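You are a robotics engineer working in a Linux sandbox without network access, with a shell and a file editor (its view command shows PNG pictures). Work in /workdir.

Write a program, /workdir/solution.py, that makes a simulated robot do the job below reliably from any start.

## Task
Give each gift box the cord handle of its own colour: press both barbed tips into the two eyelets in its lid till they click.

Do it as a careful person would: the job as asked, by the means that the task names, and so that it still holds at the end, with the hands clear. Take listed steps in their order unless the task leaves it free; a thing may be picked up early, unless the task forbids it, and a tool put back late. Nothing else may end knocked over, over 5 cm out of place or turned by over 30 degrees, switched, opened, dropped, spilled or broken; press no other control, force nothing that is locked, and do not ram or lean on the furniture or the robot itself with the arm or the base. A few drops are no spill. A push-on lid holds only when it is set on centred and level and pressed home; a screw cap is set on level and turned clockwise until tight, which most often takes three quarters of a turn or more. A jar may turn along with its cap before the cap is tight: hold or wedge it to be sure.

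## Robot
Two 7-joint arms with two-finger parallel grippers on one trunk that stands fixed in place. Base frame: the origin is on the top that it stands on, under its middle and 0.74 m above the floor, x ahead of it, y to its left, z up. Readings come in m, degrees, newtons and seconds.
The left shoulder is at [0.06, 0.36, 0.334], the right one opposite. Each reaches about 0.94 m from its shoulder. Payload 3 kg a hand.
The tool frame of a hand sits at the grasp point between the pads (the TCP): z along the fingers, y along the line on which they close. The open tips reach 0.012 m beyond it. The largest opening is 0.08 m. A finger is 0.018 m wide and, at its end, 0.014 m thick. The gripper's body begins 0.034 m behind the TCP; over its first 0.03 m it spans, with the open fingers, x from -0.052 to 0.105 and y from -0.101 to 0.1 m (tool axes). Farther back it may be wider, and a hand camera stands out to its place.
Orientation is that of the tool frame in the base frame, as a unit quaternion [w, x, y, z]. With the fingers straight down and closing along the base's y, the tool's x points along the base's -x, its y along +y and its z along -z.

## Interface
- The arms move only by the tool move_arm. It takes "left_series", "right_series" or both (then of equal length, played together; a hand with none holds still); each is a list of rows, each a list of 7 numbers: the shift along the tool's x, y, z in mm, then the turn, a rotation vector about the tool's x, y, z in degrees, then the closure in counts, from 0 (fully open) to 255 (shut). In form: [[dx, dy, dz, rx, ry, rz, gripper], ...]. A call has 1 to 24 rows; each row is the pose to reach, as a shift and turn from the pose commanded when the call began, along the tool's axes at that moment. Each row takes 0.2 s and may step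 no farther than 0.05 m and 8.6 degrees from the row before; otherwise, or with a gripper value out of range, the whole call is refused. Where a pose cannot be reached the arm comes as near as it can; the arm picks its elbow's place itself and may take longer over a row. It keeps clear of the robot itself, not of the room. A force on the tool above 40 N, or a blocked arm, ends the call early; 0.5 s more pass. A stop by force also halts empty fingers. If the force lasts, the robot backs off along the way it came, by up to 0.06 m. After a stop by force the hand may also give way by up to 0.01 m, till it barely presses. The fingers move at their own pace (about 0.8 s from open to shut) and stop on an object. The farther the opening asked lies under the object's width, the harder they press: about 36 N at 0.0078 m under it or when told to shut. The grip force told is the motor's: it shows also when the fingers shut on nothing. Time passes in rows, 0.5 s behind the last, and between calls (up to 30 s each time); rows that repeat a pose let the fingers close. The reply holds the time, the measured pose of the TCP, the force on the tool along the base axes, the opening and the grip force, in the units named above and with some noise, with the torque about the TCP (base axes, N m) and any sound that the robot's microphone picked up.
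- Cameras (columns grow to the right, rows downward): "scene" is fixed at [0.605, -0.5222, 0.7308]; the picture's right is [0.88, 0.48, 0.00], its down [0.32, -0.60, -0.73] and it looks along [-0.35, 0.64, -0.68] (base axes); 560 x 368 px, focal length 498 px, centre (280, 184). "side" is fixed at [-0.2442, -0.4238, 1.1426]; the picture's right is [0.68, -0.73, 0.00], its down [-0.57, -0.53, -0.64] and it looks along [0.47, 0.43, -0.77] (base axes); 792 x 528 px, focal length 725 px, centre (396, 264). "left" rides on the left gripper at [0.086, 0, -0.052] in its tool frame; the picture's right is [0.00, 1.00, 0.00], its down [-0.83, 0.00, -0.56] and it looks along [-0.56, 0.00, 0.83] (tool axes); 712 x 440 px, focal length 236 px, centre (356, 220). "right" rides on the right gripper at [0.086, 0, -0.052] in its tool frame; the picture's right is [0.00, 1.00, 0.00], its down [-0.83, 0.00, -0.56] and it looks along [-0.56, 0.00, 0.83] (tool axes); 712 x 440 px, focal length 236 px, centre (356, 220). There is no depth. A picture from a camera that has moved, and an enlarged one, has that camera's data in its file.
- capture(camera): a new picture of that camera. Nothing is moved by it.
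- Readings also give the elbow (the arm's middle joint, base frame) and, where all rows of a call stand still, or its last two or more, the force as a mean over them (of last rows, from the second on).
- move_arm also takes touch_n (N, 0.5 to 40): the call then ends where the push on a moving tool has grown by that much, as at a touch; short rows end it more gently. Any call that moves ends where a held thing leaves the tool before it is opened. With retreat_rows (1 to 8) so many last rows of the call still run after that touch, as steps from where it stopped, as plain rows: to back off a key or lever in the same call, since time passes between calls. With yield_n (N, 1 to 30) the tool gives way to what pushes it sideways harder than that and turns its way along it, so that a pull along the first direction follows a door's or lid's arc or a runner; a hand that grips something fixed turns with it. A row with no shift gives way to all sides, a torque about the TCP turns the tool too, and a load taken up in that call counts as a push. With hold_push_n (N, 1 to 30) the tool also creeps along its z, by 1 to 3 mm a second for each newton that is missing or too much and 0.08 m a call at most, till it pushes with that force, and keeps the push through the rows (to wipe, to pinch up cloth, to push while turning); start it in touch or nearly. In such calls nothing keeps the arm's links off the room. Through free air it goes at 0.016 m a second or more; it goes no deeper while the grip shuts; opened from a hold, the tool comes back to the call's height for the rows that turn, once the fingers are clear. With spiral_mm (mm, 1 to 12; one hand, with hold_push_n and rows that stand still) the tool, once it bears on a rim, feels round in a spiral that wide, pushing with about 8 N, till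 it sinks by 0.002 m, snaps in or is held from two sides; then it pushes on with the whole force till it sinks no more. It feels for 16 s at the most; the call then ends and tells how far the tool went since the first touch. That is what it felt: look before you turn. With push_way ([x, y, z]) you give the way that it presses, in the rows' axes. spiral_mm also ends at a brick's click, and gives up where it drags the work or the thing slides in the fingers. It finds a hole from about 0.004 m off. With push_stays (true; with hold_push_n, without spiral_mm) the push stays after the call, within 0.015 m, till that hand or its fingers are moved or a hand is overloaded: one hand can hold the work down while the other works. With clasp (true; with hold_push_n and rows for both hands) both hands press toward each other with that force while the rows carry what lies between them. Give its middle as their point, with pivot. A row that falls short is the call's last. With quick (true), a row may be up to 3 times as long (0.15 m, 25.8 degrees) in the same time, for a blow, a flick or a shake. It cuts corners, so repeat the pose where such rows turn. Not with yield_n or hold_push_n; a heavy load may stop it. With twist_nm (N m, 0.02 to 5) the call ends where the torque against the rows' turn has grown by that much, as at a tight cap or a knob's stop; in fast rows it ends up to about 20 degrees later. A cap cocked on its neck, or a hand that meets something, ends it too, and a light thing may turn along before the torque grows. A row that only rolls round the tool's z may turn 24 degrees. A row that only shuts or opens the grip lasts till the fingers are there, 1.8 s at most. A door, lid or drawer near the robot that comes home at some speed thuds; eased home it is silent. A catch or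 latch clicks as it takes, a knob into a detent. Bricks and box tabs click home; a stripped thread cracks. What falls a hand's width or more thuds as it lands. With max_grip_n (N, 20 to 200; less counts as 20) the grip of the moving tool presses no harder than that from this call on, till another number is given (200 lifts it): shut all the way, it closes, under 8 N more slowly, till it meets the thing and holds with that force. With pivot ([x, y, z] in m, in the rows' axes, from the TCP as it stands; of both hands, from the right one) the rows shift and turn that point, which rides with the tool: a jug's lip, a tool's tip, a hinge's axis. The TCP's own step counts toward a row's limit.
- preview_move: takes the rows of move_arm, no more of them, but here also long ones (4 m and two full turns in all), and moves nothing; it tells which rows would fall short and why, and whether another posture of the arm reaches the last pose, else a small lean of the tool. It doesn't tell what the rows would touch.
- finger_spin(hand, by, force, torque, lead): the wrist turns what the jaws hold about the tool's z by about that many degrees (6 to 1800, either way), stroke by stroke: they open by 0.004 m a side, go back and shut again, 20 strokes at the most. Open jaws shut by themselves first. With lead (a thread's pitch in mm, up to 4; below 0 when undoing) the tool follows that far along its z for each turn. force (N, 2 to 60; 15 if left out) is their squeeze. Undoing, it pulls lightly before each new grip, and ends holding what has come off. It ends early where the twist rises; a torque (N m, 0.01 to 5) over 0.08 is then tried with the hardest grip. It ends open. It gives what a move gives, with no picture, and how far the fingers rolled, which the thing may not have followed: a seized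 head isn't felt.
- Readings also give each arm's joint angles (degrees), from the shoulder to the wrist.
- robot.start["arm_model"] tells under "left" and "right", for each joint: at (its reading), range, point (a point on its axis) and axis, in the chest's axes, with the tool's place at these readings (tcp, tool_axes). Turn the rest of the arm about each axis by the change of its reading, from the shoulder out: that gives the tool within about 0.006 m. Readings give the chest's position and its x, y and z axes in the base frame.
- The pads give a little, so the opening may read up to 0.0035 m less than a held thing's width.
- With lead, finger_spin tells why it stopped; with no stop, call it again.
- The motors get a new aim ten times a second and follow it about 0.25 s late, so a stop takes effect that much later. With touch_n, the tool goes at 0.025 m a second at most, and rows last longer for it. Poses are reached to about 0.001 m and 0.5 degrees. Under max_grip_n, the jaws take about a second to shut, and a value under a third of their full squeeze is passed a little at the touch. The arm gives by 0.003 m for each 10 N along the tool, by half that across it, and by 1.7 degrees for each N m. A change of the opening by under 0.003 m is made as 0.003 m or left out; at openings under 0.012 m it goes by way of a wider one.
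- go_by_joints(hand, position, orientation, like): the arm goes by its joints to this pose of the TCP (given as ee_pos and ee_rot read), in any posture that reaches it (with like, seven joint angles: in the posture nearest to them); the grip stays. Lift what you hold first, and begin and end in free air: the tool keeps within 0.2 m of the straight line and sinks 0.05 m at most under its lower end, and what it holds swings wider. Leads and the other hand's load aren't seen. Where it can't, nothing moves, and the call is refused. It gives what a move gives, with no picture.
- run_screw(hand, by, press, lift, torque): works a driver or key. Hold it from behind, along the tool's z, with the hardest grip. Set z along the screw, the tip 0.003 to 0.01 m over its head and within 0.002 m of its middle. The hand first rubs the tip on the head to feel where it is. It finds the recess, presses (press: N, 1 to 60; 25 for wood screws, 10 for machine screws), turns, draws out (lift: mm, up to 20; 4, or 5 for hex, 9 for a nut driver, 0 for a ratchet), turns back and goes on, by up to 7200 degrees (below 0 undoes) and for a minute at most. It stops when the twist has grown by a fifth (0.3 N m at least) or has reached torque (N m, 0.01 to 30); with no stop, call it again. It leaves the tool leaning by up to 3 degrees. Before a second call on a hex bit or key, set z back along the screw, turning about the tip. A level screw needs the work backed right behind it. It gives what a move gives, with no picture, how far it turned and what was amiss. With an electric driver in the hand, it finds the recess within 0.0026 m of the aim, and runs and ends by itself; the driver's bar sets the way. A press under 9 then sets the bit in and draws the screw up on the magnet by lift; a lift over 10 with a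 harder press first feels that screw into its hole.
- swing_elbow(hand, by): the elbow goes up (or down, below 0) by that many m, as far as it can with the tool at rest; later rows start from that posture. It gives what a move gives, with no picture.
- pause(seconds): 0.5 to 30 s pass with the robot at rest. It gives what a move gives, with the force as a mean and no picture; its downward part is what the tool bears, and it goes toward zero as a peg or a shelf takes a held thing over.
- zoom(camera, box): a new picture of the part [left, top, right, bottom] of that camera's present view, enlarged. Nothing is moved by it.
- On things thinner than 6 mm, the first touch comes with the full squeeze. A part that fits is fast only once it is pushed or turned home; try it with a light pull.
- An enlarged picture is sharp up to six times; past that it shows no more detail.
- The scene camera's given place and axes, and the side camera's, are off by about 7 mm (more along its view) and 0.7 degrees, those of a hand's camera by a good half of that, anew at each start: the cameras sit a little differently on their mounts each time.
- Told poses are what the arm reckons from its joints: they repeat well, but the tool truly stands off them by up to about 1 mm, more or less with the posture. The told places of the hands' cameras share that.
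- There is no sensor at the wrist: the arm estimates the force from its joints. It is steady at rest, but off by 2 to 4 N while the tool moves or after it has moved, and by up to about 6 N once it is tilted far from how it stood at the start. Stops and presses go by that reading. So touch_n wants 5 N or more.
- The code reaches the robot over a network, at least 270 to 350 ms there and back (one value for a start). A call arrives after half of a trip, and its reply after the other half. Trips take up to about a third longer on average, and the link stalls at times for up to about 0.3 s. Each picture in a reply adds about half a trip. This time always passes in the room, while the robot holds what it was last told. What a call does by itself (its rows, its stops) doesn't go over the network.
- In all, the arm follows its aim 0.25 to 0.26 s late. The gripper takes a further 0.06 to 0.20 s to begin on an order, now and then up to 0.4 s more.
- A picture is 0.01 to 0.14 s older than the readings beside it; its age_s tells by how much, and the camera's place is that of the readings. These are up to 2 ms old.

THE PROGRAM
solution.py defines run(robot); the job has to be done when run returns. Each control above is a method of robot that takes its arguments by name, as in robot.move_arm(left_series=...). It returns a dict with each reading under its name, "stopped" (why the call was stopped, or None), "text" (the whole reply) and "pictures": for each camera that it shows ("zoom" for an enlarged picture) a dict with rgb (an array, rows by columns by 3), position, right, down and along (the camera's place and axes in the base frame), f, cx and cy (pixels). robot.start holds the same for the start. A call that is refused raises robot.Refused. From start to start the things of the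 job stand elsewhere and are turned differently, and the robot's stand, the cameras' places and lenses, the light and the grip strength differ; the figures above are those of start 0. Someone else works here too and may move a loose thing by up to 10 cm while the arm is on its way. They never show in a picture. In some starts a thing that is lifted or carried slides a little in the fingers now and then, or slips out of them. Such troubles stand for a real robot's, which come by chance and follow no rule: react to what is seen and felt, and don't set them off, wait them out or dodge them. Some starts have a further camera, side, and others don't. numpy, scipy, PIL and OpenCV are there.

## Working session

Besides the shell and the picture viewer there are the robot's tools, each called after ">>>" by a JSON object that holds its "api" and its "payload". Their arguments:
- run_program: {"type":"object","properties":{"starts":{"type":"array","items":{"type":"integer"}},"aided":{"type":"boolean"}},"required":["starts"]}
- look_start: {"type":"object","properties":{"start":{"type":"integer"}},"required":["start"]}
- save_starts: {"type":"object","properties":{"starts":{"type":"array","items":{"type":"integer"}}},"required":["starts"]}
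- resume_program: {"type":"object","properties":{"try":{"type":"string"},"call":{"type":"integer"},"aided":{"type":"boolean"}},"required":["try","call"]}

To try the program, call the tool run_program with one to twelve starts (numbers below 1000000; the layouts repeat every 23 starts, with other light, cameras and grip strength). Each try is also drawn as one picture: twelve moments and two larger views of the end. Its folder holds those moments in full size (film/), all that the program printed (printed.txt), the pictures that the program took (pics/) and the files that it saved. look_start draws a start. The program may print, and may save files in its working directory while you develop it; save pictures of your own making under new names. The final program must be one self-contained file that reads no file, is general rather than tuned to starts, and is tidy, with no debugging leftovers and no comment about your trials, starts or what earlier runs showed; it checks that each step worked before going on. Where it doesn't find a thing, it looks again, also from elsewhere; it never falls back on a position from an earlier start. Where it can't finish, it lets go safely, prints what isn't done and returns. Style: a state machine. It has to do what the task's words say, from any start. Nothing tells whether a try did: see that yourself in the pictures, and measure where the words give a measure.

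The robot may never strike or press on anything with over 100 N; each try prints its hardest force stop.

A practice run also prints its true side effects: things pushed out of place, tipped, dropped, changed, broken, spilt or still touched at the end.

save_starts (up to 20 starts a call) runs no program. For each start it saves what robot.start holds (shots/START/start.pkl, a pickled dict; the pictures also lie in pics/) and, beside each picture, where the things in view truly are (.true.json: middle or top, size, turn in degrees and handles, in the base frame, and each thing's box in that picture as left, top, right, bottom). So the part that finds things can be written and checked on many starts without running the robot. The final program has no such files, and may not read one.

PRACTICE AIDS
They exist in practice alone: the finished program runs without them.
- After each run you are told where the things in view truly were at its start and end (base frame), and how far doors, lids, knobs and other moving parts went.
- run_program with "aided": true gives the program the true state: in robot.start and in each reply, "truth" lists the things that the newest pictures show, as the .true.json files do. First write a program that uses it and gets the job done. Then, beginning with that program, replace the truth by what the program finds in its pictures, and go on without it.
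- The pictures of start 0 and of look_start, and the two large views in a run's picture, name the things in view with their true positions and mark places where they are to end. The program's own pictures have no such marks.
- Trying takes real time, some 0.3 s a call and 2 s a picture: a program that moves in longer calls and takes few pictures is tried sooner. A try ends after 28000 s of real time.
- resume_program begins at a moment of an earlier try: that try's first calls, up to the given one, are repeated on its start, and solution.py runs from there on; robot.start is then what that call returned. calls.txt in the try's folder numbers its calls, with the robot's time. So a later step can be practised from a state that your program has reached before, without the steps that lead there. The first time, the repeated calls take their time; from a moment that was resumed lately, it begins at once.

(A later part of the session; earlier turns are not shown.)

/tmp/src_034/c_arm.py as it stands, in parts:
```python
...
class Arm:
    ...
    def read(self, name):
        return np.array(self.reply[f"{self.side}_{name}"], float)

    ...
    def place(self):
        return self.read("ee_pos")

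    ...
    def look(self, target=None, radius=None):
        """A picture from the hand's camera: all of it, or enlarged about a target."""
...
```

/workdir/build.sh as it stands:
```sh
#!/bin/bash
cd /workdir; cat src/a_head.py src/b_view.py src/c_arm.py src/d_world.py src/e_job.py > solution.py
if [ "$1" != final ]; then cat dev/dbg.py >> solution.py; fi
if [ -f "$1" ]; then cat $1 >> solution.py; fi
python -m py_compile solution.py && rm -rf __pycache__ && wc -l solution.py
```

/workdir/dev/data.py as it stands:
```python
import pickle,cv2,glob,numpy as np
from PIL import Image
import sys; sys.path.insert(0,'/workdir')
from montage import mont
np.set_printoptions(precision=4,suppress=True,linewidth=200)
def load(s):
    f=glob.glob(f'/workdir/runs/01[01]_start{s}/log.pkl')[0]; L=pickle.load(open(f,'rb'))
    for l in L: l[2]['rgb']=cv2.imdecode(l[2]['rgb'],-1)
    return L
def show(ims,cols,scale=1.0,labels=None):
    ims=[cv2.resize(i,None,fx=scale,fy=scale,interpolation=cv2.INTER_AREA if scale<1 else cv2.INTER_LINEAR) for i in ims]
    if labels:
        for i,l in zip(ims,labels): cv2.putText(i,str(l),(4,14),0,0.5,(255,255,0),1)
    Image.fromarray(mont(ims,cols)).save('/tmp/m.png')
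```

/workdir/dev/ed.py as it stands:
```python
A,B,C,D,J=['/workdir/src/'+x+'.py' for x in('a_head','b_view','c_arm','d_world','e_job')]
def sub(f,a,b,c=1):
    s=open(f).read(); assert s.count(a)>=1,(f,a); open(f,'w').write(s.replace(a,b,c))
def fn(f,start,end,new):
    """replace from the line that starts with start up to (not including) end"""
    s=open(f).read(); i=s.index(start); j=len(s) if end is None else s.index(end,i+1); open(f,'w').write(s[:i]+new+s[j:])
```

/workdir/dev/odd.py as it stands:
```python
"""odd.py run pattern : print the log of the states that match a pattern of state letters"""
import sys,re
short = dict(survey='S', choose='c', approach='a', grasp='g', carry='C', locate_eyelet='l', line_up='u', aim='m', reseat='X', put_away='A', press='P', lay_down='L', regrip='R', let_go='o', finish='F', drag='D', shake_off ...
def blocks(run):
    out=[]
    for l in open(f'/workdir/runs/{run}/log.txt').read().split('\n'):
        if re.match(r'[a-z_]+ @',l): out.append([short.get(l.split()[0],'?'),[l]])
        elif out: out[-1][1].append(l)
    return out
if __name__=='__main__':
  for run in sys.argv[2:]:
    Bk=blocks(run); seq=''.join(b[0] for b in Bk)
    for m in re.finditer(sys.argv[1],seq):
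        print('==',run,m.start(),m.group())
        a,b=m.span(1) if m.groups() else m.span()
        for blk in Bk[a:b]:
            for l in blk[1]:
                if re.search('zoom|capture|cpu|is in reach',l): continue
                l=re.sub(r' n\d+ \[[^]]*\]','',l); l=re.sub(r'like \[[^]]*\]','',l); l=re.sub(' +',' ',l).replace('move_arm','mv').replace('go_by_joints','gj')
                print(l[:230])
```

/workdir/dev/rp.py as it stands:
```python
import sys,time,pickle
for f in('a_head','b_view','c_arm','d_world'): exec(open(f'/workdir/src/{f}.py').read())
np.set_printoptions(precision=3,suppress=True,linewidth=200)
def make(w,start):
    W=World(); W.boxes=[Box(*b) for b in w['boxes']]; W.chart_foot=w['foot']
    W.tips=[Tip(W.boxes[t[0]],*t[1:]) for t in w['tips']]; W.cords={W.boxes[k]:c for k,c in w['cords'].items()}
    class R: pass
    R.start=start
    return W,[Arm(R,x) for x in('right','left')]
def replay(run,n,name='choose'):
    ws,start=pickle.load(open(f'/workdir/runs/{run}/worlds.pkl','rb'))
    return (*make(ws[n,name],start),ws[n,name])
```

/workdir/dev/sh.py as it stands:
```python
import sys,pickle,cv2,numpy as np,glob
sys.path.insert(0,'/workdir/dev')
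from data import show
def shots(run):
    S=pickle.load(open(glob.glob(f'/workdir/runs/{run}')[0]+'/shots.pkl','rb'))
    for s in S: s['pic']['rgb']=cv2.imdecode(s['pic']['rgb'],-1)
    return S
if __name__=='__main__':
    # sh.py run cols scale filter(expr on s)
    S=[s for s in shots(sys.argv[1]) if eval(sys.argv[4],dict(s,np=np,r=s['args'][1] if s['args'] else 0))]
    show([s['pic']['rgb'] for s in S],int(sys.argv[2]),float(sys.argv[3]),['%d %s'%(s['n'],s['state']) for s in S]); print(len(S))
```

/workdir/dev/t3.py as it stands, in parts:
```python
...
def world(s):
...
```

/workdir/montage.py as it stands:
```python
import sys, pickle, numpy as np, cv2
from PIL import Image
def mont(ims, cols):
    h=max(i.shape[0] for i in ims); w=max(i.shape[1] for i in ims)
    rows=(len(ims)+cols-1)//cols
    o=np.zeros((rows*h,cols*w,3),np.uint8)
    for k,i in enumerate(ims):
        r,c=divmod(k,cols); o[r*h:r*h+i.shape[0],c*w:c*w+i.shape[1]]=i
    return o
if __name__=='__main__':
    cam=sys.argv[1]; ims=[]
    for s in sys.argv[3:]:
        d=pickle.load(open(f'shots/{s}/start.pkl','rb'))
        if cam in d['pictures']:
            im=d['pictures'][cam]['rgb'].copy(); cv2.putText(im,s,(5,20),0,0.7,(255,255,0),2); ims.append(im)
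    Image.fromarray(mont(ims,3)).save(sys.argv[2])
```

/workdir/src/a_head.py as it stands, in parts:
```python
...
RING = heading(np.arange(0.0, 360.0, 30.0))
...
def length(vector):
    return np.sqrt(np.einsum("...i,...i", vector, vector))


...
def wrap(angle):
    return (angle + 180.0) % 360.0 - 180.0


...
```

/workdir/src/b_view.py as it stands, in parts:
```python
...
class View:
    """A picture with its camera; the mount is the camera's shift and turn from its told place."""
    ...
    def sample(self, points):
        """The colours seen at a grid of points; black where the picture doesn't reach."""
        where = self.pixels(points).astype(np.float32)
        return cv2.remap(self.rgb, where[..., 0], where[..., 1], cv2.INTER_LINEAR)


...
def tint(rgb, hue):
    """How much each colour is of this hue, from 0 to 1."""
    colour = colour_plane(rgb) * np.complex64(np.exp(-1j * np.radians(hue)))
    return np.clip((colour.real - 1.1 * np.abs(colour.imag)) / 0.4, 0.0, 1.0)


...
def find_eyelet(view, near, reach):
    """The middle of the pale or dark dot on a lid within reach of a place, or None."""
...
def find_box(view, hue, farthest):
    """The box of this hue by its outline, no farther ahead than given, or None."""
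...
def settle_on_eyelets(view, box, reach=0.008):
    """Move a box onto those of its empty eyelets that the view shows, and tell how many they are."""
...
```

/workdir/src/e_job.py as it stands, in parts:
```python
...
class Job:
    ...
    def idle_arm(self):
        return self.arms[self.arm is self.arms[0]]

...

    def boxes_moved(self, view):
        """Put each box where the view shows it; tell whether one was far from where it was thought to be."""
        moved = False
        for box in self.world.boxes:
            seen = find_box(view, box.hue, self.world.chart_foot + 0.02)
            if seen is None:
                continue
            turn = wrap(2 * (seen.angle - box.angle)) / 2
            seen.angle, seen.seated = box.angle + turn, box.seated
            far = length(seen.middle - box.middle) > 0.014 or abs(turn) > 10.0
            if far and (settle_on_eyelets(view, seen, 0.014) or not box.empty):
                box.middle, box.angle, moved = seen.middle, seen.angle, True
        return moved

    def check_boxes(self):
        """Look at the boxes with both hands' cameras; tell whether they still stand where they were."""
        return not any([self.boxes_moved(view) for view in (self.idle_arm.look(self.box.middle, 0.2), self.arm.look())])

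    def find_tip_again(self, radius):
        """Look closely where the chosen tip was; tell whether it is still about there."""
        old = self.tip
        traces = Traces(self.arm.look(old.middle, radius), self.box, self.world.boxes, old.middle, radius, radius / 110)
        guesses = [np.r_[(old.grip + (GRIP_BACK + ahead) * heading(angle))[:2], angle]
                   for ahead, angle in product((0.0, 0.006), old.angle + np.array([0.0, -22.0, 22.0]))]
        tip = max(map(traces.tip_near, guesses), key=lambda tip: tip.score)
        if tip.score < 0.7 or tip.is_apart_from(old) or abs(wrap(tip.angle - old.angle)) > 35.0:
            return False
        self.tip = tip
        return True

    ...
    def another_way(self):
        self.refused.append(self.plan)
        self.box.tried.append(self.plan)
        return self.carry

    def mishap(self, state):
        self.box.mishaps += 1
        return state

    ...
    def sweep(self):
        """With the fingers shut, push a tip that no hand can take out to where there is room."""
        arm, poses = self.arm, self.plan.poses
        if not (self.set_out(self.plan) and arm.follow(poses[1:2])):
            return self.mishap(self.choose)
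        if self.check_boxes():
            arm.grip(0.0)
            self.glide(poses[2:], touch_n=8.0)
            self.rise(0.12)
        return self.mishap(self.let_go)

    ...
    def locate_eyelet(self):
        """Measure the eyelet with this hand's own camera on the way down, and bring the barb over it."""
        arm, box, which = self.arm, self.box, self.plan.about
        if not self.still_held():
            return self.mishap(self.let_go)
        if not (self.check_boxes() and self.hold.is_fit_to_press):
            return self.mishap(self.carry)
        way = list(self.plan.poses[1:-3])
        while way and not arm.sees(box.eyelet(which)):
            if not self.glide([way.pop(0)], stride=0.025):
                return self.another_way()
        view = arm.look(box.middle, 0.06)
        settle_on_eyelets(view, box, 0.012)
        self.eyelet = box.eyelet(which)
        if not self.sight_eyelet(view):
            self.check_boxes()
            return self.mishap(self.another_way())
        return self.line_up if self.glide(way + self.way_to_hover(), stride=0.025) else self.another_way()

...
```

>>> {"api": "run_program", "payload": {"starts": [191,194,195,209,210,212], "aided": true}}

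```text
start 191: the program ran to its end; ended at 727 s after 407 calls; force stops 0; side effects: none; picture: runs/036_start191/film.png
truly, at the start (base frame, m): purple cord handle middle [0.292, 0.016, 0.003]; purple cord tip middle [0.339, 0.076, 0.007], turned -62.0 degrees; purple cord tip middle [0.368, 0.023, 0.007], turned -62.0 degrees; pink cord handle middle [0.258, -0.194, 0.003]; pink cord tip middle [0.307, -0.135, 0.007], turned -63.0 degrees; pink cord tip middle [0.334, -0.189, 0.007], turned -63.0 degrees; green cord handle middle [0.136, 0.13, 0.003]; green cord tip middle [0.211, 0.143, 0.007], turned -104.0 degrees; green cord tip middle [0.197, 0.084, 0.007], turned -104.0 degrees; handle chart middle [0.624, 0.035, 0.113], turned -91.0 degrees; green gift box middle [0.429, -0.172, 0.03], turned -111.0 degrees; purple cord spool middle [0.635, 0.48, 0.045], turned -90.0 degrees; green webbing roll middle [0.625, -0.43, 0.013], turned -90.0 degrees; pink gift box middle [0.456, 0.008, 0.03], turned -94.0 degrees; purple gift box middle [0.422, 0.166, 0.03], turned -99.0 degrees
truly, at the end (base frame, m): purple cord handle middle [0.412, 0.186, 0.072]; purple cord tip middle [0.416, 0.131, 0.066], turned -88.0 degrees; purple cord tip middle [0.428, 0.202, 0.066], turned 18.0 degrees; pink cord handle middle [0.475, 0.008, 0.076]; pink cord tip middle [0.454, -0.028, 0.066], turned 21.0 degrees; pink cord tip middle [0.459, 0.044, 0.066], turned 26.0 degrees; green cord handle middle [0.403, -0.17, 0.072]; green cord tip middle [0.416, -0.206, 0.066], turned 122.0 degrees; green cord tip middle [0.442, -0.139, 0.066], turned -83.0 degrees
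727 s Scag<b>ClumPo ScagCLRgClubmPo S<t>caScagClumPo Scag<b>CLRgClubmPo ScagCLRgClumPo S<b>cagCLRgClClClubmPo SF [2, 2, 2]

start 194: the program ran to its end; ended at 595 s after 338 calls; force stops 0; side effects: none; picture: runs/036_start194/film.png
truly, at the start (base frame, m): purple cord handle middle [0.257, -0.049, 0.003]; purple cord tip middle [0.332, -0.037, 0.007], turned -104.0 degrees; purple cord tip middle [0.318, -0.095, 0.007], turned -104.0 degrees; pink cord handle middle [0.173, -0.149, 0.003]; pink cord tip middle [0.231, -0.099, 0.007], turned -72.0 degrees; pink cord tip middle [0.249, -0.157, 0.007], turned -72.0 degrees; green cord handle middle [0.25, 0.036, 0.003]; green cord tip middle [0.287, 0.102, 0.007], turned -52.0 degrees; green cord tip middle [0.324, 0.055, 0.007], turned -52.0 degrees; green gift box middle [0.468, -0.194, 0.03], turned -94.0 degrees; purple gift box middle [0.446, 0.182, 0.03], turned -118.0 degrees; handle chart middle [0.614, -0.018, 0.113], turned -91.0 degrees; pink gift box middle [0.427, -0.043, 0.03], turned -113.0 degrees; green webbing roll middle [0.625, -0.48, 0.013], turned -90.0 degrees; purple cord spool middle [0.635, 0.43, 0.045], turned -90.0 degrees
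truly, at the end (base frame, m): purple cord handle middle [0.476, 0.18, 0.066]; purple cord tip middle [0.429, 0.15, 0.066], turned -150.0 degrees; purple cord tip middle [0.463, 0.213, 0.066], turned 12.0 degrees; pink cord handle middle [0.458, -0.047, 0.064]; pink cord tip middle [0.413, -0.076, 0.066], turned 169.0 degrees; pink cord tip middle [0.44, -0.01, 0.066], turned -37.0 degrees; green cord handle middle [0.484, -0.193, 0.074]; green cord tip middle [0.471, -0.158, 0.066], turned -154.0 degrees; green cord tip middle [0.466, -0.23, 0.066], turned 49.0 degrees
595 s Scag<b>ClumPo S<t>caScagClubmPo ScagClumPo Scag<b>CLRgClubmPo ScagClumPo S<b>caScagClubmPo SF [2, 2, 2]

start 195: the program ran to its end; ended at 570 s after 345 calls; force stops 0; side effects: none; picture: runs/036_start195/film.png
truly, at the start (base frame, m): purple cord handle middle [0.265, 0.048, 0.003]; purple cord tip middle [0.339, 0.062, 0.007], turned -102.0 degrees; purple cord tip middle [0.326, 0.003, 0.007], turned -102.0 degrees; pink cord handle middle [0.219, -0.096, 0.003]; pink cord tip middle [0.289, -0.068, 0.007], turned -91.0 degrees; pink cord tip middle [0.288, -0.128, 0.007], turned -91.0 degrees; green cord handle middle [0.187, 0.163, 0.003]; green cord tip middle [0.261, 0.179, 0.007], turned -101.0 degrees; green cord tip middle [0.249, 0.12, 0.007], turned -101.0 degrees; handle chart middle [0.624, 0.049, 0.113], turned -87.0 degrees; green gift box middle [0.447, -0.123, 0.03], turned -80.0 degrees; purple gift box middle [0.453, 0.222, 0.03], turned -117.0 degrees; pink gift box middle [0.46, 0.029, 0.03], turned -94.0 degrees; purple cord spool middle [0.635, 0.48, 0.045], turned -90.0 degrees; green webbing roll middle [0.625, -0.43, 0.013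], turned -90.0 degrees
truly, at the end (base frame, m): purple cord handle middle [0.484, 0.215, 0.063]; purple cord tip middle [0.437, 0.19, 0.066], turned 152.0 degrees; purple cord tip middle [0.47, 0.254, 0.066], turned -40.0 degrees; pink cord handle middle [0.475, 0.025, 0.075]; pink cord tip middle [0.463, 0.065, 0.066], turned 109.0 degrees; pink cord tip middle [0.458, -0.006, 0.066], turned 41.0 degrees; green cord handle middle [0.472, -0.106, 0.071]; green cord tip middle [0.441, -0.087, 0.066], turned -99.0 degrees; green cord tip middle [0.453, -0.158, 0.066], turned 171.0 degrees
569 s Scag<b>ClumPo S<t>caScagClubmPo ScagClumPo ScagCLRgClubmPo ScagClumPo S<b>caScag<b>ClClubmPo SF [2, 2, 2]

start 209: the program ran to its end; ended at 676 s after 391 calls; force stops 0; side effects: none; picture: runs/036_start209/film.png
truly, at the start (base frame, m): purple cord handle middle [0.226, -0.042, 0.003]; purple cord tip middle [0.286, 0.004, 0.007], turned -76.0 degrees; purple cord tip middle [0.301, -0.054, 0.007], turned -76.0 degrees; pink cord handle middle [0.263, -0.128, 0.003]; pink cord tip middle [0.334, -0.102, 0.007], turned -94.0 degrees; pink cord tip middle [0.331, -0.162, 0.007], turned -94.0 degrees; green cord handle middle [0.213, 0.154, 0.003]; green cord tip middle [0.281, 0.187, 0.007], turned -87.0 degrees; green cord tip middle [0.284, 0.127, 0.007], turned -87.0 degrees; handle chart middle [0.623, 0.034, 0.113], turned -93.0 degrees; green gift box middle [0.438, -0.129, 0.03], turned -106.0 degrees; purple gift box middle [0.468, 0.207, 0.03], turned -95.0 degrees; pink gift box middle [0.43, 0.049, 0.03], turned -108.0 degrees; purple cord spool middle [0.635, 0.48, 0.045], turned -90.0 degrees; green webbing roll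 middle [0.625, -0.43, 0.013], turned -90.0 degrees
truly, at the end (base frame, m): purple cord handle middle [0.501, 0.206, 0.065]; purple cord tip middle [0.47, 0.244, 0.067], turned 151.0 degrees; purple cord tip middle [0.465, 0.172, 0.066], turned 51.0 degrees; pink cord handle middle [0.462, 0.064, 0.069]; pink cord tip middle [0.441, 0.083, 0.066], turned 120.0 degrees; pink cord tip middle [0.419, 0.014, 0.066], turned 163.0 degrees; green cord handle middle [0.456, -0.14, 0.07]; green cord tip middle [0.448, -0.094, 0.066], turned 176.0 degrees; green cord tip middle [0.428, -0.163, 0.066], turned 157.0 degrees
676 s ScagClumPo S<t>caScagClubmPo Scag<b>ClumPo S<b>cagCLo ScagClubmPo ScagClumPXPo Scag<b>CLRgo ScagClubmPXPo SF [2, 2, 2]

start 210: the program ran to its end; ended at 614 s after 343 calls; force stops 0; side effects: none; picture: runs/036_start210/film.png
truly, at the start (base frame, m): purple cord handle middle [0.209, 0.035, 0.003]; purple cord tip middle [0.265, 0.085, 0.007], turned -72.0 degrees; purple cord tip middle [0.284, 0.029, 0.007], turned -72.0 degrees; pink cord handle middle [0.202, -0.114, 0.003]; pink cord tip middle [0.278, -0.105, 0.007], turned -106.0 degrees; pink cord tip middle [0.261, -0.162, 0.007], turned -106.0 degrees; green cord handle middle [0.189, 0.175, 0.003]; green cord tip middle [0.262, 0.195, 0.007], turned -99.0 degrees; green cord tip middle [0.253, 0.135, 0.007], turned -99.0 degrees; handle chart middle [0.61, -0.008, 0.113], turned -87.0 degrees; purple cord spool middle [0.635, 0.48, 0.045], turned -90.0 degrees; green gift box middle [0.425, -0.196, 0.03], turned -94.0 degrees; purple gift box middle [0.44, 0.228, 0.03], turned -110.0 degrees; pink gift box middle [0.416, 0.037, 0.03], turned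 -120.0 degrees; green webbing roll middle [0.625, -0.43, 0.013], turned -90.0 degrees
truly, at the end (base frame, m): purple cord handle middle [0.457, 0.219, 0.072]; purple cord tip middle [0.452, 0.263, 0.066], turned 141.0 degrees; purple cord tip middle [0.427, 0.195, 0.066], turned 152.0 degrees; pink cord handle middle [0.445, 0.03, 0.065]; pink cord tip middle [0.397, 0.006, 0.066], turned 161.0 degrees; pink cord tip middle [0.433, 0.069, 0.066], turned -38.0 degrees; green cord handle middle [0.444, -0.202, 0.072]; green cord tip middle [0.427, -0.159, 0.066], turned 143.0 degrees; green cord tip middle [0.423, -0.232, 0.066], turned 171.0 degrees
614 s Scag<b>ClumPXPo S<t>caScagClubmPo ScagClumPo ScagClubmPXPo S<b>caScagClumPo Scag<b>ClubmPo SF [2, 2, 2]

start 212: the program ran to its end; ended at 735 s after 419 calls; force stops 0; side effects: none; picture: runs/036_start212/film.png
truly, at the start (base frame, m): purple cord handle middle [0.163, -0.056, 0.003]; purple cord tip middle [0.212, 0.002, 0.007], turned -64.0 degrees; purple cord tip middle [0.238, -0.052, 0.007], turned -64.0 degrees; pink cord handle middle [0.032, -0.139, 0.003]; pink cord tip middle [0.1, -0.106, 0.007], turned -88.0 degrees; pink cord tip middle [0.102, -0.166, 0.007], turned -88.0 degrees; green cord handle middle [0.13, 0.116, 0.003]; green cord tip middle [0.167, 0.183, 0.007], turned -52.0 degrees; green cord tip middle [0.204, 0.136, 0.007], turned -52.0 degrees; handle chart middle [0.527, 0.024, 0.113], turned -89.0 degrees; purple gift box middle [0.317, 0.124, 0.03], turned -87.0 degrees; purple cord spool middle [0.535, 0.43, 0.045], turned -90.0 degrees; pink gift box middle [0.347, -0.05, 0.03], turned -106.0 degrees; green webbing roll middle [0.525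, -0.48, 0.013], turned -90.0 degrees; green gift box middle [0.338, -0.206, 0.03], turned -83.0 degrees
truly, at the end (base frame, m): purple cord handle middle [0.333, 0.129, 0.079]; purple cord tip middle [0.316, 0.161, 0.066], turned 102.0 degrees; purple cord tip middle [0.319, 0.089, 0.066], turned 162.0 degrees; pink cord handle middle [0.36, -0.057, 0.075]; pink cord tip middle [0.337, -0.085, 0.066], turned 42.0 degrees; pink cord tip middle [0.357, -0.015, 0.066], turned 4.0 degrees; green cord handle middle [0.371, -0.212, 0.062]; green cord tip middle [0.342, -0.242, 0.066], turned 121.0 degrees; green cord tip middle [0.334, -0.17, 0.066], turned 71.0 degrees
735 s Scag<b>CLRgClumPo Scag<b>CLRgClubmPo S<t>caScagClumPo S<b>caScagClubmPo ScacagCLRgClumPo ScagCLRgClubmPo SF [2, 2, 2]
```

```bash
cd /workdir; cat > dev/x16.py <<'EOF'
exec(open('/workdir/dev/rp.py').read())
import glob,re,collections
sys.path.insert(0,'/workdir/dev')
from sh import shots
from data import show
cnt=collections.Counter(); ims=[]; labs=[]
for d in sorted(sum([glob.glob(f'/workdir/runs/{p}*') for p in sys.argv[1:]],[])):
    run=d.split('/')[-1]; S=shots(run)
    T={}
    for s in S:
        for t in s['truth'] or []:
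            if 'gift' in t['name']: T[t['name'].split()[0]]=np.array(t['centre'])
        idle=bool(s['args']) and abs(s['args'][1]-0.2)<1e-9 and s['place'][2]>0.6
        own=not s['args'] and s['state'] in('approach','carry','locate_eyelet')
        if not(idle or own): continue
        v=View(s['pic'],s['mount'])
        for hue,mid,ang,seated in s['boxes']:
            name='green' if hue>60 else 'purple' if hue<-55 else 'pink'
            b=find_box(v,hue,s['foot']+0.02)
            e=None if b is None else np.hypot(*(b.middle-T[name])[:2])
            k='none' if b is None else 'good' if e<0.008 else 'off' if e<0.014 else 'FALSE'
            if hue==s['hue'] or k=='FALSE': cnt['idle' if idle else 'own',s['state'],k]+=1
            if k=='FALSE': print(run,s['n'],idle,name,seated,round(e,3)); ims.append(s['pic']['rgb']); labs.append(f'{run[-3:]} {s["n"]} {name}')
            elif k=='none' and idle and hue==s['hue'] and len(ims)<6: ims.append(s['pic']['rgb']); labs.append(f'none {run[-3:]} {s["n"]} {name}')
for k in sorted(cnt): print(k,cnt[k])
show(ims[:12],3,0.6,labs[:12])
EOF
python dev/x16.py 036; python dev/odd.py 'LRgo' 035 036 2>&1 | tail -5
```

```text
036_start191 44 True purple [False, False] 0.036
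036_start191 212 False purple [True, True] 0.038
('idle', 'approach', 'good') 37
('idle', 'approach', 'none') 10
('idle', 'approach', 'off') 1
('idle', 'carry', 'FALSE') 1
('idle', 'carry', 'good') 32
('idle', 'carry', 'none') 17
('idle', 'carry', 'off') 1
('idle', 'locate_eyelet', 'good') 31
('idle', 'locate_eyelet', 'none') 8
('idle', 'locate_eyelet', 'off') 1
('own', 'approach', 'good') 4
('own', 'approach', 'none') 44
('own', 'carry', 'FALSE') 1
('own', 'carry', 'good') 20
('own', 'carry', 'none') 31
('own', 'locate_eyelet', 'good') 15
('own', 'locate_eyelet', 'none') 25
    Bk=blocks(run); seq=''.join(b[0] for b in Bk)
  File "/workdir/dev/odd.py", line 6, in blocks
    for l in open(f'/workdir/runs/{run}/log.txt').read().split('\n'):
             ~~~~^^^^^^^^^^^^^^^^^^^^^^^^^^^^^^^^
FileNotFoundError: [Errno 2] No such file or directory: '/workdir/runs/035/log.txt'
```

View /tmp/m.png

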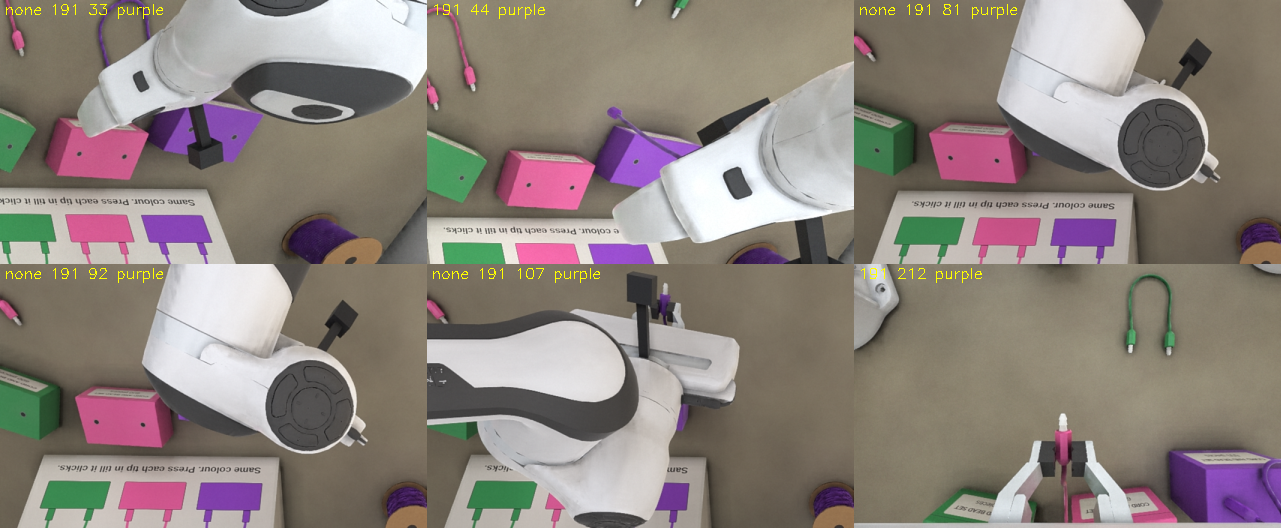

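```bash
cd /workdir; cat > /tmp/e.py <<'EOF'
exec(open('/workdir/dev/ed.py').read())
fn(J,"    def boxes_moved(self, view):","    def find_tip_again(",'''    def boxes_moved(self, view, boxes):
        """Find boxes by outline and eyelets; tell whether one stands far from where it was, and note its new place."""
        moved = False
        for box in boxes:
            seen = find_box(view, box.hue, self.world.chart_foot + 0.02)
            if seen is None:
                continue
            seen.angle, seen.seated = box.angle + wrap(2 * (seen.angle - box.angle)) / 2, box.seated
            is_sure = settle_on_eyelets(view, seen, 0.014) == len(box.empty)
            if is_sure and (length(seen.middle - box.middle) > 0.014 or abs(wrap(seen.angle - box.angle)) > 10.0):
                box.middle, box.angle, moved = seen.middle, seen.angle, True
        return moved

    def check_boxes(self):
        """Look at the boxes with both hands' cameras; tell whether they still stand where they were."""
        views = self.idle_arm.look(self.box.middle, 0.2), self.arm.look()
        return not any([self.boxes_moved(view, self.open_boxes) for view in views])

''')
sub(J,"                self.boxes_moved(view)\n","                self.boxes_moved(view, self.world.boxes)\n")
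sub(J,"            self.boxes_moved(view)\n","            self.boxes_moved(view, world.boxes)\n")
EOF
python /tmp/e.py; grep -n "boxes_moved" src/e_job.py; python dev/odd.py 'LRgo' 035_start195 035_start208 036_start209 2>&1 | cut -c1-190 | head -90
```

```text
79:    def boxes_moved(self, view, boxes):
95:        return not any([self.boxes_moved(view, self.open_boxes) for view in views])
233:                self.boxes_moved(view, self.world.boxes)
255:            self.boxes_moved(view, world.boxes)
== 035_start195 110 LRgo
lay_down @668.5 #417
 #418 677.9 gj l -> [0.3316 0.064 0.1203] F [ 0.4 -2.7 -1.6] w 0.0110 q [ 46. 3. 5. 152. -43. 34. -50.]
 #420 680.0 mv l -> [0.3322 0.0652 0.0412] F [ 1. -0.1 -1.1] w 0.0110 q [ 52. 17. -3. 148. -58. 25. -36.]
 #421 681.8 mv l -> [0.3317 0.0637 0.0164] F [ 0.5 -0.2 -0.5] w 0.0110 q [ 52. 22. -4. 146. -61. 23. -32.]
 plan left hue -33 cost 7.9 first [ 0.332 0.064 0.12 220. -21.984] last [ 0.336 0.07 0.14 220. -43. ] about 
regrip @681.8 #421
 #422 683.4 mv l -> [0.3318 0.0639 0.0164] F [ 0.5 -0.5 -0.3] w 0.0180 q [ 52. 22. -4. 146. -62. 23. -32.]
 #423 685.1 mv l -> [0.3364 0.0702 0.0206] F [-0.1 -0.9 -2.3] w 0.0180 q [ 63. 25. -4. 142. -67. 45. -19.]
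 tip [0.3504 0.0824 0.0063] -> not found
 #425 686.9 mv l -> [0.3362 0.0698 0.0168] F [ 0. -1.1 -1.2] w 0.0180 q [ 63. 26. -4. 142. -68. 45. -18.]
grasp @686.9 #425
 #426 688.7 mv l -> [0.3355 0.0686 0.0186] F [ 0.6 -1.7 4. ] w 0.0012 q [ 63. 26. -4. 142. -68. 45. -18.]
let_go @688.7 #426
 #427 690.7 mv l -> [0.3354 0.0685 0.0188] F [ 1.3 -1. -1.8] w 0.0281 q [ 63. 26. -4. 142. -67. 45. -18.]
 #428 692.7 mv l -> [0.3038 0.0433 0.0854] F [ 1.9 -0.6 -2.3] w 0.0281 q [ 65. 14. 1. 144. -57. 52. -26.]
 #429 694.4 mv l -> [0.3039 0.0439 0.1998] F [ 1.2 -1.1 -3.5] w 0.0281 q [ 64. -4. 3. 147. -47. 62. -40.]
== 035_start208 52 LRgo
lay_down @404.0 #206
 #207 414.2 gj r -> [0.3477 0.3256 0.119 ] F [-0.5 -0.3 -2.2] w 0.0109 q [ 52. 66. 35. 50. -37. 85. -194.]
 #209 416.3 mv r -> [0.3477 0.3261 0.0429] F [-0.3 0.5 -0.2] w 0.0109 q [ 54. 74. 33. 47. -38. 80. -194.]
 #210 418.1 mv r -> [0.3479 0.3262 0.0182] F [-0.8 -0.1 1.7] w 0.0109 q [ 55. 77. 32. 44. -38. 79. -195.]
 plan right hue -76 cost 2.5 first [ 0.348 0.326 0.12 275. 14.041] last [ 0.348 0.327 0.14 275. -36. ] about 
regrip @418.1 #210
 #211 419.8 mv r -> [0.348 0.3261 0.0182] F [-0.8 -0.1 1.5] w 0.0179 q [ 55. 77. 32. 44. -38. 79. -195.]
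 #212 422.3 mv r -> [0.3474 0.3268 0.0215] F [-0.5 -0.5 -0.8] w 0.0179 q [ 31. 67. 36. 92. -51. 5. -186.]
 tip [0.3462 0.3457 0.0063] -> not found
 #214 424.2 mv r -> [0.3482 0.3274 0.016 ] F [-1.3 0. -0.9] w 0.0179 q [ 31. 68. 36. 91. -51. 5. -186.]
grasp @424.2 #214
 #215 425.8 mv r -> [0.3482 0.3272 0.0159] F [-1.3 0. -0.9] w 0.0000 q [ 31. 68. 36. 91. -51. 5. -186.]
let_go @425.8 #215
 #216 427.7 mv r -> [0.3482 0.3272 0.0159] F [-1.4 0. -0.9] w 0.0280 q [ 31. 68. 36. 91. -51. 5. -186.]
 #217 429.8 mv r -> [0.3513 0.292 0.0894] F [-0.7 0.3 -1.6] w 0.0280 q [ 22. 56. 41. 104. -51. 6. -184.]
 #218 431.5 mv r -> [0.3521 0.2922 0.2004] F [-1.3 1. -0.7] w 0.0280 q [ 12. 48. 56. 108. -46. 17. -187.]
== 036_start209 72 LRgo
lay_down @563.4 #325
 #326 573.7 gj r -> [0.3458 0.4149 0.1201] F [ 2.8 -1. 2.2] w 0.0114 q [ 78. 66. -22. 52. 46. 58. 102.]
 #328 575.6 mv r -> [0.3468 0.4148 0.0427] F [1.5 0. 2.4] w 0.0114 q [ 76. 75. -20. 46. 46. 55. 102.]
 #329 577.5 mv r -> [0.3473 0.4137 0.016 ] F [ 5.6 -1.8 5.8] w 0.0114 q [ 74. 79. -19. 41. 46. 54. 102.]
 plan right hue -67 cost 5.6 first [ 0.346 0.415 0.12 305. -22.082] last [ 0.342 0.42 0.14 305. -43. ] about 
regrip @577.5 #329
 #330 579.1 mv r -> [0.3466 0.4138 0.0165] F [4.1 0.1 3.2] w 0.0183 q [ 75. 79. -19. 42. 46. 54. 102.]
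 #331 580.8 mv r -> [0.3422 0.4213 0.0214] F [2.8 0.2 2.5] w 0.0183 q [67. 75. -4. 51. 60. 47. 82.]
 tip [0.3315 0.4357 0.0063] -> not found
 #333 582.6 mv r -> [0.3424 0.4197 0.0161] F [3.5 1.2 4.2] w 0.0183 q [67. 75. -4. 51. 61. 46. 81.]
grasp @582.6 #333
 #334 584.4 mv r -> [0.3424 0.4196 0.0161] F [3.5 1.3 4.1] w 0.0048 q [67. 75. -4. 51. 61. 46. 81.]
let_go @584.4 #334
 #335 586.3 mv r -> [0.3424 0.4196 0.0161] F [3.5 1.4 4. ] w 0.0279 q [67. 75. -4. 51. 61. 46. 81.]
 #336 588.3 mv r -> [0.3668 0.3859 0.0849] F [2.8 1. 2.5] w 0.0279 q [66. 60. -6. 68. 64. 48. 76.]
 #337 590.1 mv r -> [0.3661 0.3852 0.1996] F [2.4 1. 4.5] w 0.0279 q [67. 48. -8. 72. 59. 53. 83.]
```

```bash
cd /workdir; cat > /tmp/e.py <<'EOF'
exec(open('/workdir/dev/ed.py').read())
sub(J,'''            self.check_boxes()
            return self.mishap(self.another_way())''','''            return self.mishap(self.another_way())''')
EOF
python /tmp/e.py; cat > dev/x17.py <<'EOF'
exec(open('/workdir/dev/rp.py').read())
import glob,re
sys.path.insert(0,'/workdir/dev')
from sh import shots
out=[]
for d in sorted(sum([glob.glob(f'/workdir/runs/{p}*') for p in sys.argv[1:]],[])):
    run=d.split('/')[-1]
    try: S=shots(run)
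    except Exception: continue
    for i,s in enumerate(S):
        if s['state']=='line_up' and s['args'] and abs(s['args'][1]-0.02)<1e-6:
            e=s['args'][0]
            P=[x for x in S[:i] if x['state'] in('locate_eyelet','look_again') and x['args'] and x['args'][1] in(0.06,0.03)]
            if not P: continue
            p=P[-1]; v=View(p['pic'],p['mount']); seen=find_eyelet(v,e,0.008)
            out.append((-1 if seen is None else float(np.median(tint(v.sample(seen+0.01*RING[None]),p['hue']))),run,p['n']))
out.sort(); print(len(out),[(round(a,2),b,c) for a,b,c in out[:10]])
EOF
python dev/x17.py 024 027 028 029 034
```

```text
364 [(0.68, '024_start100', 52), (0.74, '024_start103', 147), (0.76, '024_start77', 51), (0.77, '027_start117', 206), (0.78, '024_start77', 102), (0.79, '024_start73', 89), (0.83, '029_start169', 108), (0.84, '028_start146', 109), (0.85, '027_start123', 126), (0.85, '034_start188', 91)]
```

```bash
cd /workdir; ./build.sh final; rm -rf /tmp/src_037; cp -r src /tmp/src_037; cp solution.py /tmp/final_037.py; awk 'length>120' solution.py | wc -l
```

```text
1812 solution.py
0
```

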